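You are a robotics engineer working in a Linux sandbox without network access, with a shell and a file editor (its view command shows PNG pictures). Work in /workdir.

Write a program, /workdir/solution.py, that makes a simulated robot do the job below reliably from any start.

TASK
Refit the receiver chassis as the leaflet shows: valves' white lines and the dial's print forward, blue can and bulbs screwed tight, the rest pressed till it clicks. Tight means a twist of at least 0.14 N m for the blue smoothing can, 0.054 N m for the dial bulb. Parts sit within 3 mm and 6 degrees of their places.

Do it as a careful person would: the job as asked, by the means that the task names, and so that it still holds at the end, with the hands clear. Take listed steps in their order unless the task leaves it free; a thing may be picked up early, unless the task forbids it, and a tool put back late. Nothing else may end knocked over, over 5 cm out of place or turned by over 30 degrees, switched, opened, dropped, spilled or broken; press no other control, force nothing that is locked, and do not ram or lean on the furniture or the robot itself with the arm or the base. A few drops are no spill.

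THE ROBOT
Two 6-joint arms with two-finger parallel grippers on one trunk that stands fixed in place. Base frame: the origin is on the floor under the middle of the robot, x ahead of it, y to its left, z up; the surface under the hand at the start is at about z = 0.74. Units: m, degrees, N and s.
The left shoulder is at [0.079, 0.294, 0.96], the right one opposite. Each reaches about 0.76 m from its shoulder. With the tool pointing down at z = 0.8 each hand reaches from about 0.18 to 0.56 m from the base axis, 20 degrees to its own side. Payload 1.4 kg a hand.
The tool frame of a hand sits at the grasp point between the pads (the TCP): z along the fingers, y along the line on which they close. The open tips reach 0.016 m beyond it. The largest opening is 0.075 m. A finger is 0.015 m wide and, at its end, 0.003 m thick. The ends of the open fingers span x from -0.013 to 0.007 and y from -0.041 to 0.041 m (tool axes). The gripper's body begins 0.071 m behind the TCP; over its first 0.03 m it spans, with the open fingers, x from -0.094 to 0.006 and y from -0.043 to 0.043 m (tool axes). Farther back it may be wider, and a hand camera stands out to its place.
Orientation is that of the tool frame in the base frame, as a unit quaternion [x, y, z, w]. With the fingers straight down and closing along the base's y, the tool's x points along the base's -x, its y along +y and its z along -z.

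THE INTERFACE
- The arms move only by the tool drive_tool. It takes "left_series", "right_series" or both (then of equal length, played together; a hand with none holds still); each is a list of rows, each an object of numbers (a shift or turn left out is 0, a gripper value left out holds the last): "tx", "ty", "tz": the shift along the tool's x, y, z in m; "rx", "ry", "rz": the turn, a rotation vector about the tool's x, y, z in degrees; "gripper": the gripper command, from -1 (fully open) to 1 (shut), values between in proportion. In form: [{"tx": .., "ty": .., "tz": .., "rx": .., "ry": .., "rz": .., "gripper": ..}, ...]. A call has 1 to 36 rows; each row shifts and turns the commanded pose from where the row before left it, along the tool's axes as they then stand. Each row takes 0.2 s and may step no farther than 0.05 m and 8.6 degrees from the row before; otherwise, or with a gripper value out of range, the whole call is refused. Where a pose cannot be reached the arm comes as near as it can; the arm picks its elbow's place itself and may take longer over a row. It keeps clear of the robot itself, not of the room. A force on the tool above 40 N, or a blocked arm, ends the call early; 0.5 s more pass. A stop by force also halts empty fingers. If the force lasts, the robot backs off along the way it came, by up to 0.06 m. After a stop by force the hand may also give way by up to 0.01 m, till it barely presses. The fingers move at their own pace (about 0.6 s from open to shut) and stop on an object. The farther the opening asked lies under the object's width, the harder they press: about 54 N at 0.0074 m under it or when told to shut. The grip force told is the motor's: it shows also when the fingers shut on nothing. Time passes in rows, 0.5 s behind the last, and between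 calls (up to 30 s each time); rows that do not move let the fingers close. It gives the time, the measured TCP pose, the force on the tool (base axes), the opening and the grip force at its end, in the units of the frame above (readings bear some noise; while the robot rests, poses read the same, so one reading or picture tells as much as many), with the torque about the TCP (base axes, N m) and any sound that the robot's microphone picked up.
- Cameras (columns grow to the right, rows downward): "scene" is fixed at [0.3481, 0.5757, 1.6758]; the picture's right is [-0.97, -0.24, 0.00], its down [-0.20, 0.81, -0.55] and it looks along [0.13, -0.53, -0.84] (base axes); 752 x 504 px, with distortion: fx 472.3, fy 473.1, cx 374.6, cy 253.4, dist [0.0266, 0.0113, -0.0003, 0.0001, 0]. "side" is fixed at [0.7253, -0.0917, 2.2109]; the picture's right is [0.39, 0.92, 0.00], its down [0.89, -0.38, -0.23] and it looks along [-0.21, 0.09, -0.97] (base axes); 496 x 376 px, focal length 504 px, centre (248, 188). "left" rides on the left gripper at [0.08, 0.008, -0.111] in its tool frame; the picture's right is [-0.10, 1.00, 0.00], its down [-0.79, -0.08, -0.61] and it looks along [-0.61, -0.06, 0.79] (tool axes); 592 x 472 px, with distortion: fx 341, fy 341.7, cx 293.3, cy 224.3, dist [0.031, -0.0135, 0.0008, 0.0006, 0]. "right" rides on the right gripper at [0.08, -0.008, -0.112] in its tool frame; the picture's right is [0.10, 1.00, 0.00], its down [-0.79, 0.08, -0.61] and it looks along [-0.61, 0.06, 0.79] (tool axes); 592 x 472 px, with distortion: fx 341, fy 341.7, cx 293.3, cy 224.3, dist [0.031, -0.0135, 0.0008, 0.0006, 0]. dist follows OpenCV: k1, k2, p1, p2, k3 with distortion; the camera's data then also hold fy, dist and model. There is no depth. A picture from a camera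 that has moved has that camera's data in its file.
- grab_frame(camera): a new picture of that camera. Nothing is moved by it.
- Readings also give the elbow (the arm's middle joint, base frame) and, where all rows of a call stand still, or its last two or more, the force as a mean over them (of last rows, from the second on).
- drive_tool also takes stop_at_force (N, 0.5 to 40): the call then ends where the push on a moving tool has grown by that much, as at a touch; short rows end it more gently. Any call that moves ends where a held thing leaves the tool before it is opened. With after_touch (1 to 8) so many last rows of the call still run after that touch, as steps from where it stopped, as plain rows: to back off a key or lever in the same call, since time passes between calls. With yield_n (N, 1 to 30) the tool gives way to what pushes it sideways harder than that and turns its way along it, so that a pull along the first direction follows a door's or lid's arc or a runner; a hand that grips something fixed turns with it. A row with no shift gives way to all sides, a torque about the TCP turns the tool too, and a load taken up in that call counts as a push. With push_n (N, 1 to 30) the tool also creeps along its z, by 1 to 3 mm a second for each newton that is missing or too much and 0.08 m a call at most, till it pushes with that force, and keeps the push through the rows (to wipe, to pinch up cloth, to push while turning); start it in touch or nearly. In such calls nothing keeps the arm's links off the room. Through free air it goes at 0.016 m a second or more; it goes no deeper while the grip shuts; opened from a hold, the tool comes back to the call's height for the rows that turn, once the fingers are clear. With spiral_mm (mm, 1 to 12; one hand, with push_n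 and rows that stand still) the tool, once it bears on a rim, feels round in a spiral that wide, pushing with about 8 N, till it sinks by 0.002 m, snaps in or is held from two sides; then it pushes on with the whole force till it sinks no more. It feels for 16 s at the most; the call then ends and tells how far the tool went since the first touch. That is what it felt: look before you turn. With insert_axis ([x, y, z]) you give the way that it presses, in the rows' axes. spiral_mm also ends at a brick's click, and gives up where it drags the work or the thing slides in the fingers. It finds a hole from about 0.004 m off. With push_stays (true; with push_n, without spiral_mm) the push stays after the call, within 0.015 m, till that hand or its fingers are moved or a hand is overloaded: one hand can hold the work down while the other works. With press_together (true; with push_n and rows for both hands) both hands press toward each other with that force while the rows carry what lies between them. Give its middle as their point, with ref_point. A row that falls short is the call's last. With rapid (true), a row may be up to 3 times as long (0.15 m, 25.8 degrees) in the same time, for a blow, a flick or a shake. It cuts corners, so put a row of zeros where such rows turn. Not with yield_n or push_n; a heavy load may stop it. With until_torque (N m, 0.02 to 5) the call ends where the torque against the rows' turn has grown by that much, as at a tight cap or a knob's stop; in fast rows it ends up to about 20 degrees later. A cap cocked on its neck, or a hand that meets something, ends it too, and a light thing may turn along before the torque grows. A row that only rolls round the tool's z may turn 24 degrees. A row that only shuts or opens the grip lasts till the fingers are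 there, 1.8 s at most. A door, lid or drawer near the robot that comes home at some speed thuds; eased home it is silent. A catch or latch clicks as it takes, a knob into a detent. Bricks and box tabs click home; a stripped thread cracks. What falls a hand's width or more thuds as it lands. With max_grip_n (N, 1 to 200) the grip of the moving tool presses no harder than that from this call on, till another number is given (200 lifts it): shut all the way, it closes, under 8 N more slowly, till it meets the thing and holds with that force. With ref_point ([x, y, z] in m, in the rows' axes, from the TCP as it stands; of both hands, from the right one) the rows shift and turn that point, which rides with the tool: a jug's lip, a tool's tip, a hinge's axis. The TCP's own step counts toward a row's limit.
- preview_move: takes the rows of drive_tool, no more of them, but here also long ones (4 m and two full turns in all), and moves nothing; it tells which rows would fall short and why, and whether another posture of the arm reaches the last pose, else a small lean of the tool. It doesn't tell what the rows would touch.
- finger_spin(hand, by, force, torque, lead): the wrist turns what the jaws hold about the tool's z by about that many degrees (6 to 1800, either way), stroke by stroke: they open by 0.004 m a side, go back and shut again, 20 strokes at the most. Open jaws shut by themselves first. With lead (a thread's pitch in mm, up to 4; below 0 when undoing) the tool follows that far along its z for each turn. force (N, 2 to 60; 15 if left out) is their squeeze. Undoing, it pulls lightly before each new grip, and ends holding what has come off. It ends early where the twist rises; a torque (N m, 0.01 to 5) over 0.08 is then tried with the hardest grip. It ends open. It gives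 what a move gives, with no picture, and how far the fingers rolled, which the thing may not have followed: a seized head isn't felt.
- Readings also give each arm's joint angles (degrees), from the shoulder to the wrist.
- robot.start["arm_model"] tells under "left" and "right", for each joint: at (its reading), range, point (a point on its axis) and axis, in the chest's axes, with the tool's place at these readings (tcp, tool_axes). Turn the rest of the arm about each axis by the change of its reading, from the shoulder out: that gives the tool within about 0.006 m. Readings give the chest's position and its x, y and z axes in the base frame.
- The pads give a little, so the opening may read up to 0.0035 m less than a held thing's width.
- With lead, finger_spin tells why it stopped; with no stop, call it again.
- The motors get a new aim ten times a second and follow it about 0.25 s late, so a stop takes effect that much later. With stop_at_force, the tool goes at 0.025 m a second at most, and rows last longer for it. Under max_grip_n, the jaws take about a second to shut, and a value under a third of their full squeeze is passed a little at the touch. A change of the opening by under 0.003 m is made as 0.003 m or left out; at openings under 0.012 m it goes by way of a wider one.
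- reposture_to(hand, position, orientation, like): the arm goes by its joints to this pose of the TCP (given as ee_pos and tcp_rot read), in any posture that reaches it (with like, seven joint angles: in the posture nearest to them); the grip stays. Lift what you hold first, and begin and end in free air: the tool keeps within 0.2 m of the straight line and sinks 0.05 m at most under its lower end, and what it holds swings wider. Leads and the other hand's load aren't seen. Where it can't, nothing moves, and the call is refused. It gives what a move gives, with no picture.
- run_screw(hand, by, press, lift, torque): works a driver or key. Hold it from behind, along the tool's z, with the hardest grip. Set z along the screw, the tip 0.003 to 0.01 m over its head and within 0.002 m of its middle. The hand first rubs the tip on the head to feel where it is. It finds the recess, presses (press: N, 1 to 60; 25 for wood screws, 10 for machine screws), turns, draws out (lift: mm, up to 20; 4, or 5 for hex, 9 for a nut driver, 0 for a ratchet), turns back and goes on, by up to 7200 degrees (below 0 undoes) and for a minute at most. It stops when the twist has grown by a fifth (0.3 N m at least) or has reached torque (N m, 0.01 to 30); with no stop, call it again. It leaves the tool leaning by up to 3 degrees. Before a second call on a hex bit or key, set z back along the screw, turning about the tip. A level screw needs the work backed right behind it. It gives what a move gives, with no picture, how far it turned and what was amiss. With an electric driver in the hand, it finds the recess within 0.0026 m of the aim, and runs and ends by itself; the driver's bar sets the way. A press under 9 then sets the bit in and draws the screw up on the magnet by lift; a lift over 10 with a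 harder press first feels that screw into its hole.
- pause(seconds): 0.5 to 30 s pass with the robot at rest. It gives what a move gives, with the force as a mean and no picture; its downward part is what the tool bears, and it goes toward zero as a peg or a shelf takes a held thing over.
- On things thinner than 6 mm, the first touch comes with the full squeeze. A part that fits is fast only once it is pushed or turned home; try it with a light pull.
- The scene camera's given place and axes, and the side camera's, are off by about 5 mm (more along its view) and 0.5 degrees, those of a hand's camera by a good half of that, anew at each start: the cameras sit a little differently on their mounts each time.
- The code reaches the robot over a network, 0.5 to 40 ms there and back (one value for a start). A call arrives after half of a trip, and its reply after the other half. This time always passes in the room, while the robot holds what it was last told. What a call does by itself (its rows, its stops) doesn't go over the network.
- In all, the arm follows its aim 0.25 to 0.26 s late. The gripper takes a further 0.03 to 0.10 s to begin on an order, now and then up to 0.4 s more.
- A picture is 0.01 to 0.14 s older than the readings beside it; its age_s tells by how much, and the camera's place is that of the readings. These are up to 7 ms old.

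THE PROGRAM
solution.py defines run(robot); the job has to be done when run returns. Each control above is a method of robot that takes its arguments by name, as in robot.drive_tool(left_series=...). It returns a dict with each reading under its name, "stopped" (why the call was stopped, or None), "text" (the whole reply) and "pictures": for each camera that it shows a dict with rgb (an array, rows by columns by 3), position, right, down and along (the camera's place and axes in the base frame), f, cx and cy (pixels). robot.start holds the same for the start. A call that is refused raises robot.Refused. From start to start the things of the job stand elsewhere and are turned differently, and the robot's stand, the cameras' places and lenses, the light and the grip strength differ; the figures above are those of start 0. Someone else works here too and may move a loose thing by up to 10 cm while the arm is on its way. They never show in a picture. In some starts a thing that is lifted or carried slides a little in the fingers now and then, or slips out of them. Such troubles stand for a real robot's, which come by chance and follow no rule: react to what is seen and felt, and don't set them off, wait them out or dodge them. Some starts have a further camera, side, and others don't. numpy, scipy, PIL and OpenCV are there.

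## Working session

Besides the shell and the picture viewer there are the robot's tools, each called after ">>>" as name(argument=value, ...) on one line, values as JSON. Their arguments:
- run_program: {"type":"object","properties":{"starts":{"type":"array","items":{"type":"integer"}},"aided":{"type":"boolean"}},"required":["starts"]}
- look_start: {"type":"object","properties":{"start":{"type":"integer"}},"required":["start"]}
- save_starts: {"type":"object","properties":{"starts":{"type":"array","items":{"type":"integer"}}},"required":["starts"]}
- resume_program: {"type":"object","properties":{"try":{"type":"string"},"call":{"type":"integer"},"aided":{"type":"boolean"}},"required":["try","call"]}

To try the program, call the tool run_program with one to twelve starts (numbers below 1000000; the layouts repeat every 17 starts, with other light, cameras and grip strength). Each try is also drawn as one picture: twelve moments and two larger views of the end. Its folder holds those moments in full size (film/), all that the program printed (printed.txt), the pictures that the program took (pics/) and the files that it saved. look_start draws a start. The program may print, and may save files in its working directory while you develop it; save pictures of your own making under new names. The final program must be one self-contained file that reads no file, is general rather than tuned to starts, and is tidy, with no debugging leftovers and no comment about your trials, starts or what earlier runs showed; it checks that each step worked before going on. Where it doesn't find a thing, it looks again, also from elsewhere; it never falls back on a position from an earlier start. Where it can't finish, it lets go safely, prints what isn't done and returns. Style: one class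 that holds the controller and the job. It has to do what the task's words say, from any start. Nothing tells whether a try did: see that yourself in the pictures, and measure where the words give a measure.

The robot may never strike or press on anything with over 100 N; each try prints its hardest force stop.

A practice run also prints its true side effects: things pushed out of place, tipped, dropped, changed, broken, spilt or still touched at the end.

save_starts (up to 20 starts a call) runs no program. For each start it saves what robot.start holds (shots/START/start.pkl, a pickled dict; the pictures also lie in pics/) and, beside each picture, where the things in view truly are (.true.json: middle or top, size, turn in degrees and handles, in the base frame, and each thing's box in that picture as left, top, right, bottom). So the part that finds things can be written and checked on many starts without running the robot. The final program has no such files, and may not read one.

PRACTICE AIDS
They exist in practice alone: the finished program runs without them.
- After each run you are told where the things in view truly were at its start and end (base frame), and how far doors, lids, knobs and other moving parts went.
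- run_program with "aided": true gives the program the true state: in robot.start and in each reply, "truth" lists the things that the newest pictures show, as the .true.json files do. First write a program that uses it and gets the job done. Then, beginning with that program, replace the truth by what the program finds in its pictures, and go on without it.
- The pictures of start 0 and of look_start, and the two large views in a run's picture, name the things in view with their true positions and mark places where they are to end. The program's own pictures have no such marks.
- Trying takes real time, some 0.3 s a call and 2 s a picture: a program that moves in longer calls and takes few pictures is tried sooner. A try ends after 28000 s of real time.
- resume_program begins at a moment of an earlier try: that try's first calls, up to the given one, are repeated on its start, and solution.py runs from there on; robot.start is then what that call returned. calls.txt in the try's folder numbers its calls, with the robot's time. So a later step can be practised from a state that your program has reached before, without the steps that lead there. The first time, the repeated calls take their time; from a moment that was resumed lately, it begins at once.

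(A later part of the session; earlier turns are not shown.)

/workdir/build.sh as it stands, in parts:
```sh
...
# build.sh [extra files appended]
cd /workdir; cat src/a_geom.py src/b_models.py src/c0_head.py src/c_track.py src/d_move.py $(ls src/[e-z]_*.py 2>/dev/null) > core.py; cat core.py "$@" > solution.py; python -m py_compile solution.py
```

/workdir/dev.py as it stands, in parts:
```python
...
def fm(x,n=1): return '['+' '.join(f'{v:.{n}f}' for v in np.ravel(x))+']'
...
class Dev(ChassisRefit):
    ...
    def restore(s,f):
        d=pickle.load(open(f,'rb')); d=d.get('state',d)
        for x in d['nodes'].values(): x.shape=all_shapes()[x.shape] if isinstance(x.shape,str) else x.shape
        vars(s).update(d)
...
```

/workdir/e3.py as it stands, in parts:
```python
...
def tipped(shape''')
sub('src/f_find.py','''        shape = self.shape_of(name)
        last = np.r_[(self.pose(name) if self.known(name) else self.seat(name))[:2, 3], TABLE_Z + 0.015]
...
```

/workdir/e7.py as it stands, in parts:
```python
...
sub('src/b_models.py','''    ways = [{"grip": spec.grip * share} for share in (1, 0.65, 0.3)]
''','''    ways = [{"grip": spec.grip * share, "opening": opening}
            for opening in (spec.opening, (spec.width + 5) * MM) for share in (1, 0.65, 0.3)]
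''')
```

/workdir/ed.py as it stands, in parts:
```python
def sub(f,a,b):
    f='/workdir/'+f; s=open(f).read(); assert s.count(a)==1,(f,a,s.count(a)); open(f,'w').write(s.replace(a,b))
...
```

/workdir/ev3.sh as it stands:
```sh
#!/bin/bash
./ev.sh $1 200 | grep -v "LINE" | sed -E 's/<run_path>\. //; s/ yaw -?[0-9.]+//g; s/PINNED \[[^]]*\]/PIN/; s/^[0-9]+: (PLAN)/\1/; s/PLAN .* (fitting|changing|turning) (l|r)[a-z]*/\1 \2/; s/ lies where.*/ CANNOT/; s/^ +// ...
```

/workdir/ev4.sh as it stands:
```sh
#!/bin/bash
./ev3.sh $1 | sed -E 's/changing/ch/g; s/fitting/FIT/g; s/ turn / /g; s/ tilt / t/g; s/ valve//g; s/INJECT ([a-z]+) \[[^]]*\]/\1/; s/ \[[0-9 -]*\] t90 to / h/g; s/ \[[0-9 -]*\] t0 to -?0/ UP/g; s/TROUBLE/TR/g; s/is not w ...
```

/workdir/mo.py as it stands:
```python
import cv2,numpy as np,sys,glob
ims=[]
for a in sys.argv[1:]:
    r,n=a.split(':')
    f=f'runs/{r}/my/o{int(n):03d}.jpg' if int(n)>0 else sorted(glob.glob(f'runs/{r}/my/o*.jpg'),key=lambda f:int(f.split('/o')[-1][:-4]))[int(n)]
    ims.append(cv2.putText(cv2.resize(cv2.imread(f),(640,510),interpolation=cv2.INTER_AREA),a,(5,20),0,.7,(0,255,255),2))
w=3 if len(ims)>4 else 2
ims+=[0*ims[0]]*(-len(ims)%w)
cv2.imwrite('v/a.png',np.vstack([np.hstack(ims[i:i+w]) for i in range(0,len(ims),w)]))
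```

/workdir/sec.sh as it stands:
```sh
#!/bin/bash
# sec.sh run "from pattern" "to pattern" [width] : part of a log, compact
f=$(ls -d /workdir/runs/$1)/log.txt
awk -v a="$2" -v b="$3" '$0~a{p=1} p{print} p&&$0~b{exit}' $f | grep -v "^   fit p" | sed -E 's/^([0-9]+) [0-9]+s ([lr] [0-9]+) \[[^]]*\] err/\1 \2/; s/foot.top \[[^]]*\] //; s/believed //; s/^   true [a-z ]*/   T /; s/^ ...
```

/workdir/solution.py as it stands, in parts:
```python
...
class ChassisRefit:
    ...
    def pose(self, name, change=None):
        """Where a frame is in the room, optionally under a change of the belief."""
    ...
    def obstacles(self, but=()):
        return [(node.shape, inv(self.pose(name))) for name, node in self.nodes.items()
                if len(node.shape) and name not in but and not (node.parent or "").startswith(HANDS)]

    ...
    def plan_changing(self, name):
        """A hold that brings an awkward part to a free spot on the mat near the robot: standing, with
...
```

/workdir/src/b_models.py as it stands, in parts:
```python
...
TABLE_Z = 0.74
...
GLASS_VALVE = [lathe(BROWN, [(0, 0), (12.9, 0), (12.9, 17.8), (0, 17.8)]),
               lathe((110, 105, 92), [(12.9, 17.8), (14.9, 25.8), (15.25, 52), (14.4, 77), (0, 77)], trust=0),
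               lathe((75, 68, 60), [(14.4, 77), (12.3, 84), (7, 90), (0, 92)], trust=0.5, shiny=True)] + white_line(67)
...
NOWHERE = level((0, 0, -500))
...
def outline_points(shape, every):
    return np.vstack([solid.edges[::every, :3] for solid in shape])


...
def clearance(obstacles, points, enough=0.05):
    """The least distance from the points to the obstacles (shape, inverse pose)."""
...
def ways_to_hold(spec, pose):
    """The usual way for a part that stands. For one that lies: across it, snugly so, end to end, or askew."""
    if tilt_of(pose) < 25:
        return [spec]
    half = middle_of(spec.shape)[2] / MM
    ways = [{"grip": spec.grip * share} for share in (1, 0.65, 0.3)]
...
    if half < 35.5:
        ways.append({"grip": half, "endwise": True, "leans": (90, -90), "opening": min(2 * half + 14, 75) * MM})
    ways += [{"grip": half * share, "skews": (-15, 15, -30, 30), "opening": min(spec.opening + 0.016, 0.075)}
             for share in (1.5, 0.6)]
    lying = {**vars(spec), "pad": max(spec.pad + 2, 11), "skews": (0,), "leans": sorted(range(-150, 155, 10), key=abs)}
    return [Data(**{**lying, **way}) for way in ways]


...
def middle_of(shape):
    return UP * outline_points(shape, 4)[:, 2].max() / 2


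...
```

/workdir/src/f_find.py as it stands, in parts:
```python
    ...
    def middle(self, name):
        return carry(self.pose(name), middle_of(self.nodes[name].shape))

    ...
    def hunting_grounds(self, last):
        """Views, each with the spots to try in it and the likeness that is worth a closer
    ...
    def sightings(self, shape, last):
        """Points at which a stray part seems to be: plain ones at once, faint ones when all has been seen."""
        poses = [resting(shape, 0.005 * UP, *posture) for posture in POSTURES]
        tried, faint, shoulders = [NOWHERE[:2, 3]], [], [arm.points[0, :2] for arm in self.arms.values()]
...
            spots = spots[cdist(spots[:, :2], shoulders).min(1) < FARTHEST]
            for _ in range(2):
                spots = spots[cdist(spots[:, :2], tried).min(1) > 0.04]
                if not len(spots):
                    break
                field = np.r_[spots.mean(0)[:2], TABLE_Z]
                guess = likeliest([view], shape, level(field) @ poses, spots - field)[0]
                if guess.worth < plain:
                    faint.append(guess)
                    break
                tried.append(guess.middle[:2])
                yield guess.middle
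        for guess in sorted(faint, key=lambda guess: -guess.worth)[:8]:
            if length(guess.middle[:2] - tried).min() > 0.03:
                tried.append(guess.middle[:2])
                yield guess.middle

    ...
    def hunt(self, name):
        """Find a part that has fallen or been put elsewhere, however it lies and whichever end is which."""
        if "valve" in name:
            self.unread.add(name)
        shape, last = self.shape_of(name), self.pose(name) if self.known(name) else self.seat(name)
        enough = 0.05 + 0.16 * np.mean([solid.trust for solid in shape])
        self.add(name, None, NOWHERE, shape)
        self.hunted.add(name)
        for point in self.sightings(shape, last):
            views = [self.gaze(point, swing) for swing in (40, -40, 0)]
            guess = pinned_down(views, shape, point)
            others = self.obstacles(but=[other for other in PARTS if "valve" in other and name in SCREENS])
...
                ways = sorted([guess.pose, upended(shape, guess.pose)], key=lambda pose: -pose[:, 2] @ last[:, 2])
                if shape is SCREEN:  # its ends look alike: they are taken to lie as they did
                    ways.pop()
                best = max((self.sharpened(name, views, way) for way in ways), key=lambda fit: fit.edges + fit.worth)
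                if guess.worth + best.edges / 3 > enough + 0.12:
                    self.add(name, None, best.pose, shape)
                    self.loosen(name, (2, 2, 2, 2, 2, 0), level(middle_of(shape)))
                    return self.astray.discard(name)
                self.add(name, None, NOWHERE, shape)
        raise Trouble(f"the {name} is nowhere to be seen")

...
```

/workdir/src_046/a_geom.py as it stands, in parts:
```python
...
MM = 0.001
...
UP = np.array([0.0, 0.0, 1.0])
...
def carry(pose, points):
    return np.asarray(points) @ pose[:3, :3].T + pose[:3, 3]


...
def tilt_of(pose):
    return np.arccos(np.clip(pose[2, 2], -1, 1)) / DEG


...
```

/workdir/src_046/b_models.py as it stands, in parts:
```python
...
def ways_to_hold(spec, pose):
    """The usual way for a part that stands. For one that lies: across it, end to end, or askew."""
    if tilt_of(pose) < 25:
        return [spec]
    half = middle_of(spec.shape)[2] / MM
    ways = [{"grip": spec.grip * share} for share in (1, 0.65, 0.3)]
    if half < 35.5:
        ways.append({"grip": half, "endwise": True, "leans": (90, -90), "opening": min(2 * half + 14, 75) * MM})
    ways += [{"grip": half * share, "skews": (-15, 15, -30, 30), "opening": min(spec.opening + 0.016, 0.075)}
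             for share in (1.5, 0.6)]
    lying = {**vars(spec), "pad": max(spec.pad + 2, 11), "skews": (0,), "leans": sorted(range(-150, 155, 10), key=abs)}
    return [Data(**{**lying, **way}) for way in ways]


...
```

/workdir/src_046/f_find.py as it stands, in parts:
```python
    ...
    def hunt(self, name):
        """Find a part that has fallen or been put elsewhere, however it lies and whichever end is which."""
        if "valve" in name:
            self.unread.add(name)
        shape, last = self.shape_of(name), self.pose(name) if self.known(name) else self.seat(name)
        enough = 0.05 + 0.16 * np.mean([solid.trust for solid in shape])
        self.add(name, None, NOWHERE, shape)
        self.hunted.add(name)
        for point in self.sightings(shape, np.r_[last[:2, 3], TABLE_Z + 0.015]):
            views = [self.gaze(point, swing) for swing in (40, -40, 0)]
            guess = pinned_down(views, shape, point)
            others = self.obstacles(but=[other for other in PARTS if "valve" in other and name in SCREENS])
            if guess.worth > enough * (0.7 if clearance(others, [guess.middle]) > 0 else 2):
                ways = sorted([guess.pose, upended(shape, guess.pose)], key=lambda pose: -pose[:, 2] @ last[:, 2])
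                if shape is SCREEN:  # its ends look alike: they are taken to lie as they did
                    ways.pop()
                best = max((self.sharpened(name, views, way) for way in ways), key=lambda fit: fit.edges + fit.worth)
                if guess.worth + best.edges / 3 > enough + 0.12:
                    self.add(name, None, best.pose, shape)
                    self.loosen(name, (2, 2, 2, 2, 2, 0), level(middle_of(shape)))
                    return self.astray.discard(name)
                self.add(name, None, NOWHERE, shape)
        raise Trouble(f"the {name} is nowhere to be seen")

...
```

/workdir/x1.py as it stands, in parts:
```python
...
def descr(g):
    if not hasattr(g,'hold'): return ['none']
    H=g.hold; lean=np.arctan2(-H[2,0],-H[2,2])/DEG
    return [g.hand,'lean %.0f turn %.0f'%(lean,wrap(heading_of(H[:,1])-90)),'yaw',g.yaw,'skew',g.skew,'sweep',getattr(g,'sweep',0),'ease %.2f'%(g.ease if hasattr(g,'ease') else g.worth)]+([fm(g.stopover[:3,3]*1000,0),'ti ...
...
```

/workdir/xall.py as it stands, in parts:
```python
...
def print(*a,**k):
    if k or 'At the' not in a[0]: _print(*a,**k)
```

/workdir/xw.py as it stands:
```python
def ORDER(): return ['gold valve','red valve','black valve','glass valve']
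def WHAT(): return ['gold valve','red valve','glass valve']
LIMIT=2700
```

View /workdir/v/a.png

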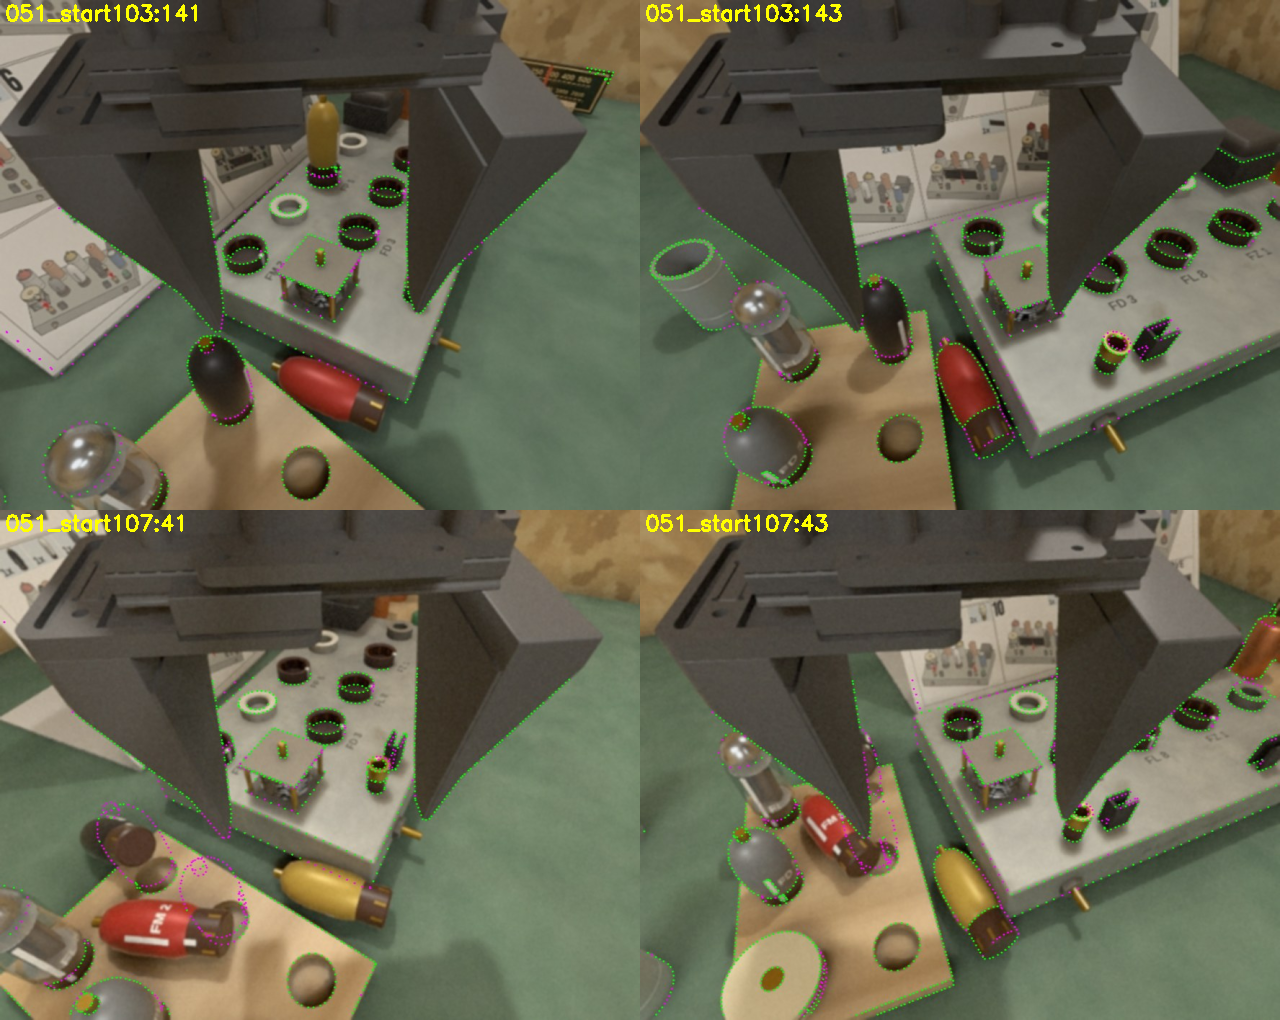

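```bash
cd /workdir && grep -n "def pivot" -A8 src/*.py && cat > e10.py <<'E'
from ed import *
sub('src/b_models.py','''    ways = [{"grip": spec.grip * share, "opening": opening}
            for opening in (spec.opening, (spec.width + 5) * MM) for share in (1, 0.65, 0.3)]
''','''    ways = [{"grip": spec.grip * share} for share in (1, 0.65, 0.3)]
    ways += [{**way, "opening": (spec.width + 5) * MM, "pad": 14} for way in ways]
    if spec.keyed:  # a valve, by its slim base
        ways += [{"grip": grip, "opening": 0.031, "pad": 14} for grip in (6, 12)]
''')
sub('src/b_models.py','For one that lies: across it, end to end, or askew.','For one that lies: across it, snugly so, end to end, or askew.')
sub('src/f_find.py','''        tried, faint, shoulders = [NOWHERE[:2, 3]], [], [arm.points[0, :2] for arm in self.arms.values()]
        for view, spots, plain in self.hunting_grounds(last):
''','''        tried, faint, shoulders = [NOWHERE[:2, 3]], [], [arm.points[0, :2] for arm in self.arms.values()]
        if tilt_of(last) > 60 and last[2, 3] < TABLE_Z + 0.03:  # it lay on the mat, and will hardly have rolled far
            yield carry(last, middle_of(shape))
        for view, spots, plain in self.hunting_grounds(np.r_[last[:2, 3], TABLE_Z + 0.015]):
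''')
sub('src/f_find.py','self.sightings(shape, np.r_[last[:2, 3], TABLE_Z + 0.015])','self.sightings(shape, last)')
sub('src/f_find.py','''            if guess.worth > enough * (0.7 if clearance(others, [guess.middle]) > 0 else 2):
''','''            free = clearance(others, [guess.middle, carry(guess.pose, UP * 0.012)]) > 0
            if guess.worth > (0.7 * enough if free else max(2 * enough, 0.3)):
''')
E
python e10.py && ./build.sh && cp final_046.py solution.py && cat > t52.py <<'E'
from t5 import *
import glob
log=lambda *a:0
for run,ck,n in (('047_start218',41,'gold valve'),('043_start67',454,'voltage plug'),('051_start103',151,'red valve'),('051_start107',49,'gold valve'),('051_start107',125,'gold valve')):
    ck=min((int(p.split('ck')[1][:-4]) for p in glob.glob(f'runs/{run}/my/ck*.pkl')),key=lambda k:abs(k-ck))
    s=Dev.__new__(Dev); s.restore(f'runs/{run}/my/ck{ck}.pkl')
    t=time.time()
    try: print(run,ck,fm(s.middle(n)*1000,0),*descr(s.plan_changing(n)),'%.0fs'%(time.time()-t))
    except Trouble as e: print(run,e)
for run,ck in (('051_start106',449),('051_start107',443),('051_start107',458),('051_start111',293),('051_start133',378),('051_start133',393)):
    ck=min((int(p.split('ck')[1][:-4]) for p in glob.glob(f'runs/{run}/my/ck*.pkl')),key=lambda k:abs(k-ck)); n='glass valve'
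    s=Dev.__new__(Dev); s.restore(f'runs/{run}/my/ck{ck}.pkl'); X=s.pose(n); o=s.obstacles(but=[n])
    print(run,ck,fm(s.middle(n)*1000,0),[round(1000*float(clearance(o,[carry(X,UP*h*MM)]))) for h in (3,8,12,20,46,70,80)],'outline %.0f'%(1000*clearance(o,carry(X,outline_points(GLASS_VALVE,4)))))
print(0.05+.16*np.mean([x.trust for x in GLASS_VALVE]))
E
OMP_NUM_THREADS=1 python t52.py; grep -n "def likeness" -A32 src/a_geom.py; grep -n "def study" -A22 src/*.py
```

```text
src/e_look.py:41:    def pivot(self, name):
src/e_look.py-42-        """A frame in a held part at the spot between the pads: y along the jaws, z up the part."""
src/e_look.py-43-        hand = inv(self.nodes[name].local)
src/e_look.py-44-        return level(carry(hand, (-4 * MM, 0, self.grasp.spec.pad * MM)), heading_of(hand[:, 1]) - 90)
src/e_look.py-45-
src/e_look.py-46-    def look(self, hand, patient=True):
src/e_look.py-47-        """Take a picture with a hand's camera and bring the belief up to it."""
src/e_look.py-48-        view = self.picture(hand)
src/e_look.py-49-        self.update(view, fingers_of(hand), 0.45)
047_start218 41 [528 189 755] left lean 110 turn -15 yaw 37.5 skew 0 sweep 0 ease 0.92 [333 89 755] tilt 90 to -109 16s
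043_start67 454 [645 -351 751] right lean 120 turn -15 yaw 15.0 skew 0 sweep 0 ease 0.64 [311 -59 751] tilt 90 to 44 14s
051_start103 151 [520 179 754] left lean 110 turn -30 yaw 60.0 skew 0 sweep 0 ease 0.46 [333 89 755] tilt 90 to -109 23s
051_start107 49 [456 175 755] left lean 110 turn -38 yaw 67.5 skew 0 sweep 0 ease 0.92 [333 89 755] tilt 90 to -109 33s
051_start107 125 [459 175 755] left lean 120 turn -30 yaw 52.5 skew 0 sweep 0 ease 0.92 [333 89 755] tilt 90 to -109 47s
051_start106 450 [561 40 781] [-5, -4, -4, -2, -2, -5, -7] outline -19
051_start107 444 [617 9 782] [-5, -5, -4, -3, 0, 19, 27] outline -12
051_start107 459 [561 57 784] [0, 0, 0, 1, 2, -4, -4] outline -14
051_start111 294 [611 14 787] [-3, -3, -4, -2, 5, 7, 7] outline -10
051_start133 379 [572 8 790] [-3, -3, -3, -3, 8, -4, -5] outline -13
051_start133 394 [579 6 783] [-4, -4, -4, -2, 1, 0, -1] outline -15
0.16199999999999998
379:def likeness(view, shape, pose, shifts):
380-    """How well a studied view shows a thing that is not in the known scene, at each shift of this pose."""
381-    scene, size = {"thing": (shape, view.back @ pose)}, length(np.ptp(outline_points(shape, 9), axis=0))
382-    middle = carry(view.back @ pose, middle_of(shape))
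383-
384-    def shown(points):
385-        points = np.float32(points)[:, None] + np.float32(shifts @ view.back[:3, :3].T)
386-        pixels = project(view, points)
387-        return pixels, sample(view.depth, pixels) > length(points) - 0.012
388-
389-    rays = unit(middle + size * lattice((500, 500, 0), 40))
390-    opaque = [solid for solid in shape if solid.trust]
391-    depth, colour, owner = cast({"thing": (opaque, view.back @ pose)}, rays, view.pose[2, :3])
392-    edges = expected_edges(view, scene, "thing", size * view.focal[0] / length(middle) / 28)
393-    if edges is None:
394-        return np.zeros(len(shifts))
395-    pixels, visible = shown(rays[owner == 0] * depth[owner == 0, None])
396-    tones, wanted = sample(view.tones, pixels), np.float32(tone(colour[owner == 0]) * (0.7, 0.7, 1) + (0, 0, 0.3))
397-    alike = np.exp(-((tones[..., :3] - wanted[:, None]) ** 2).sum(2) / 5) * np.minimum(tones[..., 3] / 1.6, 1)
398-    inside = ((alike - 0.35) * visible).sum(0)
399-    pixels, visible = shown(carry(view.back @ pose, edges.points))
400-    return inside / 200 + edges.weight @ ((edge_response(view, edges, pixels)[1] - 0.45) * visible) / 70
401-
402-
403-# ---------------------------------------------------------------- arms
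404-
405-# An arm's errors: six joint offsets, four sags (per N m), and the misalignment of its foot.
406-ARM_ERRORS = np.r_[np.zeros(6), np.array([0.04, 0.12, 0.3, 1.2]) * DEG, np.zeros(6)]
407-ARM_SPREAD = np.r_[np.array([0.7, 0.7, 1, 1.5, 1.8, 2, 0.05, 0.1, 0.3, 0.7]) * DEG, [2.5 * MM] * 3, [0.7 * DEG] * 3]
408-PLAY = np.array([1.5, 1.5, 1.5, 0.3, 0.3, 0.3])  # mm and degrees by which a hand strays beyond that
409-STIFFNESS = np.array([80, 80, 80, 10, 10, 10]) * DEG  # N m for each degree that a joint is held back
410-STRETCHED = 20  # the least angle asked of an elbow
411-WIGGLE = np.array([0.6, 0.9, -0.9, 1.2, 1.2, 1.2])  # degrees that free each joint of its friction
src/f_find.py:88:    def study(self, view):
src/f_find.py-89-        camera, scene = self.pose(view.camera), self.scene_for(view)
src/f_find.py-90-        if not view.camera.startswith(HANDS):
src/f_find.py-91-            for k, point in enumerate(np.vstack([limb(arm, arm.read) for arm in self.arms.values()])[::2]):
src/f_find.py-92-                scene[k] = LIMB, inv(camera) @ level(point)
src/f_find.py-93-        return studied(view, scene, camera)
src/f_find.py-94-
src/f_find.py-95-    def gaze(self, point, swing=0):
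src/f_find.py-96-        """A steep view of a point from the nearer hand, studied for what is odd in it."""
src/f_find.py-97-        hand = self.nearer_hand(level(point))
src/f_find.py-98-        self.park(other_than(hand))
src/f_find.py-99-        return self.study(self.face(hand, point, swing, 5 if swing else -5))
src/f_find.py-100-
src/f_find.py-101-    def ground(self, middle, reaches, step):
src/f_find.py-102-        """Spots over a field of the bench, each on top of whatever is known to stand there."""
src/f_find.py-103-        eye = level((*middle[:2], TABLE_Z + 9))
src/f_find.py-104-        rays = unit(lattice((*reaches, 0), step) - 9 * UP)
src/f_find.py-105-        depth = cast({name: (self.nodes[name].shape, inv(eye) @ self.pose(name)) for name in self.standing()}, rays)[0]
src/f_find.py-106-        spots = carry(eye, rays * np.minimum(depth, -9 / rays[:, 2])[:, None])
src/f_find.py-107-        return spots[spots[:, 2] < TABLE_Z + 0.115]
src/f_find.py-108-
src/f_find.py-109-    def hunting_grounds(self, last):
src/f_find.py-110-        """Views, each with the spots to try in it and the likeness that is worth a closer
```

```bash
cd /workdir && cat > e11.py <<'E'
from ed import *
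sub('src/f_find.py','''            free = clearance(others, [guess.middle, carry(guess.pose, UP * 0.012)]) > 0
            if guess.worth > (0.7 * enough if free else max(2 * enough, 0.3)):
''','''            overlaps = clearance(others, carry(guess.pose, outline_points(shape, 4))) < -0.008
            if guess.worth > enough * (2 if clearance(others, [guess.middle]) < 0 else 1.3 if overlaps else 0.7):
''')
E
python e11.py && ./build.sh dev.py x1.py xall.py xw.py && python -c "import runpy; print('run' in runpy.run_path('solution.py'))"
```

```text
True
```

>>> run_program(starts=[103,106,107,111,113,114,115,117], aided=true)

```text
start 103: the program ran to its end; ended at 1160 s after 472 calls; force stops 0; side effects: none; picture: runs/052_start103/film.png
truly, at the start (base frame, m): receiver chassis middle [0.557, -0.007, 0.784], turned -89.0 degrees; black dial glass middle [0.464, -0.386, 0.774], turned 177.0 degrees; red valve middle [0.506, 0.225, 0.787], turned -75.0 degrees; gold valve middle [0.443, 0.236, 0.787], turned -135.0 degrees; grey valve middle [0.517, 0.29, 0.783], turned -90.0 degrees; glass valve middle [0.58, 0.279, 0.792], turned -115.0 degrees; black valve middle [0.569, 0.214, 0.789], turned -60.0 degrees; cream tuning drum middle [0.454, 0.301, 0.758], turned -100.0 degrees; copper coil can middle [0.619, -0.232, 0.779], turned -94.0 degrees; silver valve screen middle [0.448, 0.388, 0.771], turned -89.0 degrees; copper coil can middle [0.615, -0.298, 0.779], turned -94.0 degrees; silver valve screen middle [0.665, 0.339, 0.771], turned -96.0 degrees; blue smoothing can middle [0.551, -0.294, 0.781], turned -94.0 degrees; green voltage plug middle [0.555, -0.228, 0.758], turned -94.0 degrees; dial bulb middle [0.492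, -0.224, 0.761], turned -94.0 degrees; dial bulb middle [0.487, -0.29, 0.761], turned -94.0 degrees
truly, at the end (base frame, m): receiver chassis middle [0.557, -0.007, 0.784], turned -89.0 degrees; black dial glass middle [0.464, -0.386, 0.774], turned 177.0 degrees; red valve middle [0.623, 0.122, 0.823], turned -89.0 degrees; gold valve middle [0.625, -0.008, 0.823], turned -88.0 degrees; grey valve middle [0.517, 0.29, 0.783], turned -90.0 degrees; glass valve middle [0.557, -0.009, 0.828], turned -89.0 degrees; black valve middle [0.558, -0.073, 0.825], turned -89.0 degrees; cream tuning drum middle [0.454, 0.301, 0.758], turned -100.0 degrees; copper coil can middle [0.619, -0.232, 0.779], turned -94.0 degrees; silver valve screen middle [0.448, 0.388, 0.771], turned -89.0 degrees; copper coil can middle [0.615, -0.298, 0.779], turned -94.0 degrees; silver valve screen middle [0.665, 0.339, 0.771], turned -96.0 degrees; blue smoothing can middle [0.551, -0.294, 0.781], turned -94.0 degrees; green voltage plug middle [0.555, -0.228, 0.758], turned -94.0 degrees; dial bulb middle [0.492, -0.224, 0.761], turned -94.0 degrees; dial bulb middle [0.487, -0.29, 0.761], turned -94.0 degrees

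start 106: the program ran to its end; ended at 779 s after 308 calls; force stops 0; side effects: none; picture: runs/052_start106/film.png
truly, at the start (base frame, m): receiver chassis middle [0.532, 0.009, 0.784], turned -89.0 degrees; black dial glass middle [0.522, -0.401, 0.774], turned -149.0 degrees; red valve middle [0.518, 0.227, 0.787], turned -67.0 degrees; gold valve middle [0.454, 0.228, 0.787], turned -127.0 degrees; grey valve middle [0.52, 0.292, 0.783], turned -82.0 degrees; glass valve middle [0.584, 0.291, 0.792], turned -107.0 degrees; black valve middle [0.582, 0.225, 0.789], turned -52.0 degrees; cream tuning drum middle [0.457, 0.294, 0.758], turned -92.0 degrees; copper coil can middle [0.594, -0.228, 0.779], turned -102.0 degrees; silver valve screen middle [0.495, 0.378, 0.771], turned -117.0 degrees; copper coil can middle [0.58, -0.293, 0.779], turned -102.0 degrees; silver valve screen middle [0.698, 0.261, 0.771], turned -55.0 degrees; blue smoothing can middle [0.518, -0.28, 0.781], turned -102.0 degrees; green voltage plug middle [0.531, -0.215, 0.758], turned -102.0 degrees; dial bulb middle [0.468, -0.202, 0.761], turned -102.0 degrees; dial bulb middle [0.455, -0.267, 0.761], turned -102.0 degrees
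truly, at the end (base frame, m): receiver chassis middle [0.532, 0.009, 0.784], turned -89.0 degrees; black dial glass middle [0.522, -0.401, 0.774], turned -149.0 degrees; red valve middle [0.599, 0.138, 0.823], turned -89.0 degrees; gold valve middle [0.6, 0.008, 0.823], turned -89.0 degrees; grey valve middle [0.52, 0.293, 0.783], turned -82.0 degrees; glass valve middle [0.533, 0.007, 0.828], turned -89.0 degrees; black valve middle [0.533, -0.057, 0.825], turned -89.0 degrees; cream tuning drum middle [0.456, 0.295, 0.758], turned -92.0 degrees; copper coil can middle [0.594, -0.228, 0.779], turned -102.0 degrees; silver valve screen middle [0.495, 0.378, 0.771], turned -117.0 degrees; copper coil can middle [0.58, -0.293, 0.779], turned -102.0 degrees; silver valve screen middle [0.698, 0.261, 0.771], turned -55.0 degrees; blue smoothing can middle [0.518, -0.28, 0.781], turned -102.0 degrees; green voltage plug middle [0.531, -0.215, 0.758], turned -102.0 degrees; dial bulb middle [0.468, -0.202, 0.761], turned -102.0 degrees; dial bulb middle [0.455, -0.267, 0.761], turned -102.0 degrees

start 107: the program ran to its end; ended at 973 s after 396 calls; force stops 0; side effects: none; picture: runs/052_start107/film.png
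truly, at the start (base frame, m): receiver chassis middle [0.525, -0.005, 0.784], turned -90.0 degrees; black dial glass middle [0.596, -0.381, 0.774], turned -158.0 degrees; red valve middle [0.512, 0.223, 0.787], turned -69.0 degrees; gold valve middle [0.448, 0.227, 0.787], turned -129.0 degrees; grey valve middle [0.517, 0.288, 0.783], turned -84.0 degrees; glass valve middle [0.58, 0.284, 0.792], turned -109.0 degrees; black valve middle [0.576, 0.218, 0.789], turned -54.0 degrees; cream tuning drum middle [0.453, 0.293, 0.758], turned -94.0 degrees; copper coil can middle [0.59, -0.232, 0.779], turned -95.0 degrees; silver valve screen middle [0.487, 0.378, 0.771], turned -105.0 degrees; copper coil can middle [0.584, -0.297, 0.779], turned -95.0 degrees; silver valve screen middle [0.616, 0.411, 0.771], turned -118.0 degrees; blue smoothing can middle [0.52, -0.292, 0.781], turned -95.0 degrees; green voltage plug middle [0.526, -0.226, 0.758], turned -95.0 degrees; dial bulb middle [0.462, -0.221, 0.761], turned -95.0 degrees; dial bulb middle [0.457, -0.287, 0.761], turned -95.0 degrees
truly, at the end (base frame, m): receiver chassis middle [0.525, -0.005, 0.784], turned -90.0 degrees; black dial glass middle [0.596, -0.381, 0.774], turned -158.0 degrees; red valve middle [0.593, 0.123, 0.823], turned -90.0 degrees; gold valve middle [0.593, -0.007, 0.823], turned -90.0 degrees; grey valve middle [0.516, 0.289, 0.783], turned -84.0 degrees; glass valve middle [0.525, -0.007, 0.828], turned -90.0 degrees; black valve middle [0.526, -0.071, 0.825], turned -90.0 degrees; cream tuning drum middle [0.452, 0.293, 0.758], turned -94.0 degrees; copper coil can middle [0.59, -0.232, 0.779], turned -95.0 degrees; silver valve screen middle [0.487, 0.378, 0.771], turned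 -105.0 degrees; copper coil can middle [0.584, -0.297, 0.779], turned -95.0 degrees; silver valve screen middle [0.616, 0.411, 0.771], turned -118.0 degrees; blue smoothing can middle [0.52, -0.292, 0.781], turned -95.0 degrees; green voltage plug middle [0.526, -0.226, 0.758], turned -95.0 degrees; dial bulb middle [0.462, -0.221, 0.761], turned -95.0 degrees; dial bulb middle [0.457, -0.287, 0.761], turned -95.0 degrees

start 111: the program ran to its end; ended at 870 s after 355 calls; force stops 0; side effects: none; picture: runs/052_start111/film.png
truly, at the start (base frame, m): receiver chassis middle [0.563, 0.0, 0.784], turned -89.0 degrees; black dial glass middle [0.569, -0.406, 0.774], turned -162.0 degrees; red valve middle [0.484, 0.235, 0.787], turned -70.0 degrees; gold valve middle [0.42, 0.241, 0.787], turned -130.0 degrees; grey valve middle [0.49, 0.3, 0.783], turned -85.0 degrees; glass valve middle [0.553, 0.294, 0.792], turned -110.0 degrees; black valve middle [0.547, 0.229, 0.789], turned -55.0 degrees; cream tuning drum middle [0.426, 0.306, 0.758], turned -95.0 degrees; copper coil can middle [0.616, -0.221, 0.779], turned -87.0 degrees; silver valve screen middle [0.429, 0.38, 0.771], turned -69.0 degrees; copper coil can middle [0.62, -0.287, 0.779], turned -87.0 degrees; silver valve screen middle [0.689, 0.247, 0.771], turned -87.0 degrees; blue smoothing can middle [0.556, -0.29, 0.781], turned -87.0 degrees; green voltage plug middle [0.553, -0.224, 0.758], turned -87.0 degrees; dial bulb middle [0.489, -0.227, 0.761], turned -87.0 degrees; dial bulb middle [0.492, -0.293, 0.761], turned -87.0 degrees
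truly, at the end (base frame, m): receiver chassis middle [0.563, 0.0, 0.784], turned -89.0 degrees; black dial glass middle [0.569, -0.406, 0.774], turned -162.0 degrees; red valve middle [0.63, 0.129, 0.823], turned -90.0 degrees; gold valve middle [0.631, -0.001, 0.823], turned -89.0 degrees; grey valve middle [0.489, 0.301, 0.783], turned -85.0 degrees; glass valve middle [0.563, -0.002, 0.828], turned -89.0 degrees; black valve middle [0.564, -0.066, 0.825], turned -88.0 degrees; cream tuning drum middle [0.425, 0.307, 0.758], turned -95.0 degrees; copper coil can middle [0.616, -0.221, 0.779], turned -87.0 degrees; silver valve screen middle [0.429, 0.38, 0.771], turned -69.0 degrees; copper coil can middle [0.62, -0.287, 0.779], turned -87.0 degrees; silver valve screen middle [0.689, 0.247, 0.771], turned -87.0 degrees; blue smoothing can middle [0.556, -0.29, 0.781], turned -87.0 degrees; green voltage plug middle [0.553, -0.224, 0.758], turned -87.0 degrees; dial bulb middle [0.489, -0.227, 0.761], turned -87.0 degrees; dial bulb middle [0.492, -0.293, 0.761], turned -87.0 degrees

start 113: the program ran to its end; ended at 910 s after 347 calls; force stops 0; side effects: none; picture: runs/052_start113/film.png
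truly, at the start (base frame, m): receiver chassis middle [0.595, -0.001, 0.784], turned -92.0 degrees; black dial glass middle [0.616, -0.39, 0.774], turned -171.0 degrees; red valve middle [0.478, 0.233, 0.787], turned -63.0 degrees; gold valve middle [0.414, 0.231, 0.787], turned -123.0 degrees; grey valve middle [0.476, 0.299, 0.783], turned -78.0 degrees; glass valve middle [0.539, 0.302, 0.792], turned -103.0 degrees; black valve middle [0.542, 0.236, 0.789], turned -48.0 degrees; cream tuning drum middle [0.412, 0.297, 0.758], turned -88.0 degrees; copper coil can middle [0.641, -0.219, 0.779], turned -82.0 degrees; silver valve screen middle [0.407, 0.387, 0.771], turned -77.0 degrees; copper coil can middle [0.65, -0.285, 0.779], turned -82.0 degrees; silver valve screen middle [0.685, 0.281, 0.771], turned -80.0 degrees; blue smoothing can middle [0.587, -0.294, 0.781], turned -82.0 degrees; green voltage plug middle [0.577, -0.229, 0.758], turned -82.0 degrees; dial bulb middle [0.514, -0.238, 0.761], turned -82.0 degrees; dial bulb middle [0.523, -0.303, 0.761], turned -82.0 degrees
truly, at the end (base frame, m): receiver chassis middle [0.595, -0.001, 0.784], turned -92.0 degrees; black dial glass middle [0.616, -0.39, 0.774], turned -171.0 degrees; red valve middle [0.666, 0.125, 0.823], turned -92.0 degrees; gold valve middle [0.662, -0.005, 0.823], turned -92.0 degrees; grey valve middle [0.475, 0.3, 0.783], turned -78.0 degrees; glass valve middle [0.594, -0.003, 0.828], turned -92.0 degrees; black valve middle [0.592, -0.066, 0.825], turned -92.0 degrees; cream tuning drum middle [0.411, 0.297, 0.758], turned -88.0 degrees; copper coil can middle [0.641, -0.219, 0.779], turned -82.0 degrees; silver valve screen middle [0.407, 0.387, 0.771], turned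 -77.0 degrees; copper coil can middle [0.65, -0.285, 0.779], turned -82.0 degrees; silver valve screen middle [0.685, 0.281, 0.771], turned -80.0 degrees; blue smoothing can middle [0.587, -0.294, 0.781], turned -82.0 degrees; green voltage plug middle [0.577, -0.229, 0.758], turned -82.0 degrees; dial bulb middle [0.514, -0.238, 0.761], turned -82.0 degrees; dial bulb middle [0.523, -0.303, 0.761], turned -82.0 degrees

start 114: the program ran to its end; ended at 913 s after 357 calls; force stops 0; side effects: none; picture: runs/052_start114/film.png
truly, at the start (base frame, m): receiver chassis middle [0.594, -0.003, 0.784], turned -93.0 degrees; black dial glass middle [0.549, -0.388, 0.774], turned -147.0 degrees; red valve middle [0.504, 0.234, 0.787], turned -64.0 degrees; gold valve middle [0.44, 0.233, 0.787], turned -124.0 degrees; grey valve middle [0.504, 0.3, 0.783], turned -79.0 degrees; glass valve middle [0.568, 0.301, 0.792], turned -104.0 degrees; black valve middle [0.568, 0.235, 0.789], turned -49.0 degrees; cream tuning drum middle [0.44, 0.299, 0.758], turned -89.0 degrees; copper coil can middle [0.628, -0.225, 0.779], turned -89.0 degrees; silver valve screen middle [0.492, 0.402, 0.771], turned -79.0 degrees; copper coil can middle [0.629, -0.29, 0.779], turned -89.0 degrees; silver valve screen middle [0.648, 0.257, 0.771], turned -120.0 degrees; blue smoothing can middle [0.565, -0.292, 0.781], turned -89.0 degrees; green voltage plug middle [0.564, -0.226, 0.758], turned -89.0 degrees; dial bulb middle [0.5, -0.227, 0.761], turned -89.0 degrees; dial bulb middle [0.501, -0.293, 0.761], turned -89.0 degrees
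truly, at the end (base frame, m): receiver chassis middle [0.594, -0.003, 0.784], turned -93.0 degrees; black dial glass middle [0.549, -0.388, 0.774], turned -147.0 degrees; red valve middle [0.669, 0.122, 0.823], turned -94.0 degrees; gold valve middle [0.662, -0.008, 0.823], turned -93.0 degrees; grey valve middle [0.503, 0.3, 0.783], turned -79.0 degrees; glass valve middle [0.595, -0.005, 0.828], turned -93.0 degrees; black valve middle [0.59, -0.068, 0.825], turned -94.0 degrees; cream tuning drum middle [0.439, 0.299, 0.758], turned -89.0 degrees; copper coil can middle [0.628, -0.225, 0.779], turned -89.0 degrees; silver valve screen middle [0.492, 0.402, 0.771], turned -79.0 degrees; copper coil can middle [0.629, -0.29, 0.779], turned -89.0 degrees; silver valve screen middle [0.648, 0.257, 0.771], turned -120.0 degrees; blue smoothing can middle [0.565, -0.292, 0.781], turned -89.0 degrees; green voltage plug middle [0.564, -0.226, 0.758], turned -89.0 degrees; dial bulb middle [0.5, -0.227, 0.761], turned -89.0 degrees; dial bulb middle [0.501, -0.293, 0.761], turned -89.0 degrees

start 115: the program ran to its end; ended at 737 s after 284 calls; force stops 0; side effects: none; picture: runs/052_start115/film.png
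truly, at the start (base frame, m): receiver chassis middle [0.554, -0.007, 0.784], turned -92.0 degrees; black dial glass middle [0.423, -0.4, 0.774], turned -174.0 degrees; red valve middle [0.452, 0.221, 0.787], turned -58.0 degrees; gold valve middle [0.388, 0.212, 0.787], turned -118.0 degrees; grey valve middle [0.443, 0.286, 0.783], turned -73.0 degrees; glass valve middle [0.507, 0.294, 0.792], turned -98.0 degrees; black valve middle [0.515, 0.229, 0.789], turned -43.0 degrees; cream tuning drum middle [0.38, 0.278, 0.758], turned -83.0 degrees; copper coil can middle [0.575, -0.225, 0.779], turned -84.0 degrees; silver valve screen middle [0.477, 0.4, 0.771], turned -114.0 degrees; copper coil can middle [0.581, -0.29, 0.779], turned -84.0 degrees; silver valve screen middle [0.682, 0.31, 0.771], turned -80.0 degrees; blue smoothing can middle [0.518, -0.297, 0.781], turned -84.0 degrees; green voltage plug middle [0.511, -0.232, 0.758], turned -84.0 degrees; dial bulb middle [0.447, -0.238, 0.761], turned -84.0 degrees; dial bulb middle [0.454, -0.304, 0.761], turned -84.0 degrees
truly, at the end (base frame, m): receiver chassis middle [0.554, -0.007, 0.784], turned -92.0 degrees; black dial glass middle [0.423, -0.4, 0.774], turned -174.0 degrees; red valve middle [0.467, 0.172, 0.754], turned 110.0 degrees; gold valve middle [0.622, -0.011, 0.823], turned -92.0 degrees; grey valve middle [0.442, 0.286, 0.783], turned -73.0 degrees; glass valve middle [0.553, -0.009, 0.828], turned -91.0 degrees; black valve middle [0.553, -0.073, 0.825], turned -92.0 degrees; cream tuning drum middle [0.379, 0.278, 0.758], turned -83.0 degrees; copper coil can middle [0.575, -0.225, 0.779], turned -84.0 degrees; silver valve screen middle [0.477, 0.4, 0.771], turned -114.0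 degrees; copper coil can middle [0.581, -0.29, 0.779], turned -84.0 degrees; silver valve screen middle [0.682, 0.31, 0.771], turned -80.0 degrees; blue smoothing can middle [0.518, -0.297, 0.781], turned -84.0 degrees; green voltage plug middle [0.511, -0.232, 0.758], turned -84.0 degrees; dial bulb middle [0.447, -0.238, 0.761], turned -84.0 degrees; dial bulb middle [0.454, -0.304, 0.761], turned -84.0 degrees
FAILED red valve

start 117: the program ran to its end; ended at 920 s after 378 calls; force stops 0; side effects: none; picture: runs/052_start117/film.png
truly, at the start (base frame, m): receiver chassis middle [0.578, -0.005, 0.784], turned -83.0 degrees; black dial glass middle [0.504, -0.397, 0.774], turned -145.0 degrees; red valve middle [0.489, 0.224, 0.787], turned -63.0 degrees; gold valve middle [0.425, 0.221, 0.787], turned -123.0 degrees; grey valve middle [0.486, 0.29, 0.783], turned -78.0 degrees; glass valve middle [0.55, 0.292, 0.792], turned -103.0 degrees; black valve middle [0.553, 0.226, 0.789], turned -48.0 degrees; cream tuning drum middle [0.422, 0.287, 0.758], turned -88.0 degrees; copper coil can middle [0.639, -0.235, 0.779], turned -92.0 degrees; silver valve screen middle [0.507, 0.394, 0.771], turned -67.0 degrees; copper coil can middle [0.637, -0.301, 0.779], turned -92.0 degrees; silver valve screen middle [0.636, 0.285, 0.771], turned -59.0 degrees; blue smoothing can middle [0.573, -0.299, 0.781], turned -92.0 degrees; green voltage plug middle [0.576, -0.233, 0.758], turned -92.0 degrees; dial bulb middle [0.512, -0.23, 0.761], turned -92.0 degrees; dial bulb middle [0.509, -0.296, 0.761], turned -92.0 degrees
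truly, at the end (base frame, m): receiver chassis middle [0.578, -0.005, 0.784], turned -83.0 degrees; black dial glass middle [0.504, -0.397, 0.774], turned -145.0 degrees; red valve middle [0.631, 0.13, 0.823], turned -84.0 degrees; gold valve middle [0.646, 0.001, 0.823], turned -83.0 degrees; grey valve middle [0.463, 0.291, 0.776], turned -83.0 degrees; glass valve middle [0.579, -0.007, 0.828], turned -83.0 degrees; black valve middle [0.586, -0.07, 0.825], turned -83.0 degrees; cream tuning drum middle [0.421, 0.288, 0.758], turned -87.0 degrees; copper coil can middle [0.639, -0.235, 0.779], turned -92.0 degrees; silver valve screen middle [0.507, 0.394, 0.771], turned -67.0 degrees; copper coil can middle [0.637, -0.301, 0.779], turned -92.0 degrees; silver valve screen middle [0.636, 0.285, 0.771], turned -59.0 degrees; blue smoothing can middle [0.573, -0.299, 0.781], turned -92.0 degrees; green voltage plug middle [0.576, -0.233, 0.758], turned -92.0 degrees; dial bulb middle [0.512, -0.23, 0.761], turned -92.0 degrees; dial bulb middle [0.509, -0.296, 0.761], turned -92.0 degrees
```

```bash
cd /workdir; cp final_046.py solution.py; rm -rf src_052; cp -r src src_052; ./ev4.sh 052_start115 | cut -c1-700; grep "draw_back" runs/052_start115/log.txt | head; for k in 103 106 107 111 113 114 117; do echo "## $k"; ./ev4.sh 052_start$k | grep -E ": glass;" | sed -E 's/.*(: glass;)/\1/' | cut -c1-500; done
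```

```text
29: gold;44: PIN 0.40 [390 212 786] t0/0;T [388 212 787] t0 ;FIT l 45 -15 0.97;67: LEFT gold snap;
78: red;93: PIN 0.62 [468 171 755] t92/-158;T [467 172 754] t94 ;ch l -50 158 skew -15 sweep 0 0.04 h136;107: TR fingers do not get to the red;ch r -60 142 skew -15 sweep 0 0.02 h136;127: TR fingers do not get to the red;ch l -80 -158 -0.03 h-109;139: TR fingers do not get to the red;ch l -70 -158 -0.05 h-109;151: TR fingers do not get to the red;FIT l 40 -45 0.99;185: LEFT black snap;
196: glass;211: PIN 0.24 [560 301 763] t108/12;T [559 301 763] t107 ;ch l 130 15 0.93 h-109;237: PIN 0.17 [327 51 757] t93/-109;T [327 50 754] t92 ;ch l 60 0 0.93 UP;FIT l 35 0 0.95;283: LEFT glass snap;

=== draw_back (call 31)
=== draw_back (call 80)
=== draw_back (call 108)
=== draw_back (call 128)
=== draw_back (call 140)
=== draw_back (call 152)
=== draw_back (call 198)
## 103
: glass;391: PIN 0.23 [585 235 771] t93/-102;T [587 230 770] t93 ;ch l -50 -180 0.46 UP;395: TR glass GONE;407: PIN 0.20 [587 235 768] t94/-103;T [587 230 770] t93 ;ch l -90 -172 0.84 h-109;413: TR fingers do not get to the glass;ch l -60 -180 0.50 UP;FIT l 30 -15 0.95;471: LEFT glass snap;
## 106
: glass;285: PIN 0.21 [590 288 790] t0/0;T [583 291 792] t0 ;FIT l 30 0 0.96;307: LEFT glass snap;
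## 107
: glass;325: PIN 0.25 [625 281 761] t107/-12;T [635 280 762] t105 ;ch l 130 -22 0.44 h-109;352: PIN 0.18 [318 51 756] t92/-107;T [326 48 754] t93 ;ch l 60 0 0.93 UP;FIT l 25 -38 1.00;395: LEFT glass snap;
## 111
: glass;332: PIN 0.24 [562 299 790] t0/0;T [553 295 792] t0 ;FIT l 40 0 0.97;354: LEFT glass snap;
## 113
: glass;323: PIN 0.23 [535 302 791] t3/180;T [538 302 792] t0 ;FIT l 40 0 0.97;346: LEFT glass snap;
## 114
: glass;336: PIN 0.21 [563 303 792] t0/0;T [566 302 792] t0 ;FIT l 40 0 0.80;356: LEFT glass snap;
## 117
: glass;332: PIN 0.17 [529 287 764] t90/-177;T [521 290 777] t68 ;ch l -30 -180 0.57 UP;FIT l 55 8 0.91;377: LEFT glass snap;
```

```bash
cd /workdir && ls runs/052_start115/my | grep "o\(09\|10\|13\)" | tr '\n' ' '; python mo.py 052_start115:90 052_start115:94 052_start115:134 052_start115:140; ./sec.sh 052_start115 "lean -80 turn -158" "TROUBLE" 150;  ./sec.sh 052_start115 "lean -50 turn 158" "TROUBLE" 150
```

```text
o090.jpg o092.jpg o094.jpg o096.jpg o098.jpg o100.jpg o102.jpg o104.jpg o106.jpg o108.jpg o133.jpg o134.jpg o136.jpg o138.jpg PLAN red valve changing left lean -80 turn -158 yaw 315 skew 0 sweep 0 ease -.03 [333 89 755] tilt 90 to -109
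135 l 16 z848.0 [.2 0 -.1 0 -.1 .0] F [1 0 -0] [.01 .00 .00] gap 35.9 .0  
 p136l red valve .43 in hand [14.5 32.8 90.2]
137 l 12 z786.4 [.5 -1.7 1.7 -.3 -.2 -.2] F [-1 0 1] [-.02 .00 -.02] gap 35.9 .7  
 p138l red valve .45 in hand [1.5 10.0 34.3]
139 l 8 z784.2 [1.6 -2.8 22.4 -2.8 -.5 -.5] F [-5 5 12] [-.16 -.11 -.03] gap 35.5 .0  
 p140l red valve .47 in hand [.9 10.9 33.1]
TROUBLE <run_path>.Trouble: the fingers do not get to the red valve
PLAN red valve changing left lean -50 turn 158 yaw -330 skew -15 sweep 0 ease .04 [349 22 755] tilt 90 to 136
95 l 15 z853.0 [-.7 .6 1.4 0 .4 .3] F [-3 1 -0] [-.01 -.01 -.01] gap 60.7 .1  
 p96l red valve .52 in hand [42.5 -33.1 85.7]
97 l 12 z780.0 [-.8 -.7 .3 -.1 .3 .0] F [-1 0 0] [.03 .01 .01] gap 60.7 .0  
 p98l red valve .45 in hand [-2.4 -3.3 36.2]
99 l 8 z768.7 [1.4 -1.9 9.5 .3 -.9 -.2] F [-3 1 4] [-.14 -.02 -.09] gap 60.7 .1  
 p100l red valve .44 in hand [-7.4 1.9 27.9]
101 l 7 z768.5 [3.1 -3.1 14.3 .4 -1.3 -.3] F [-3 0 7] [-.18 .04 -.10] gap 60.7 .0  
 p102l red valve .45 in hand [-7.4 1.9 27.7]
103 l 7 z768.5 [3.4 -3.1 14.4 .5 -1.4 -.3] F [-3 -0 8] [-.17 .00 -.08] gap 60.7 .2  
 p104l red valve .45 in hand [-7.3 1.9 27.6]
105 l 7 z768.6 [3.0 -3.1 14.6 .7 -1.5 -.1] F [-3 0 6] [-.09 .02 -.08] gap 60.7 .2  
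 p106l red valve .47 in hand [-7.4 1.8 27.8]
107 l 7 z768.3 [3.2 -3.0 14.1 .4 -1.5 -.1] F [-5 1 7] [-.27 -.03 -.08] gap 60.7 .1  
 p108l red valve .48 in hand [-7.5 1.8 27.6]
TROUBLE <run_path>.Trouble: the fingers do not get to the red valve
```

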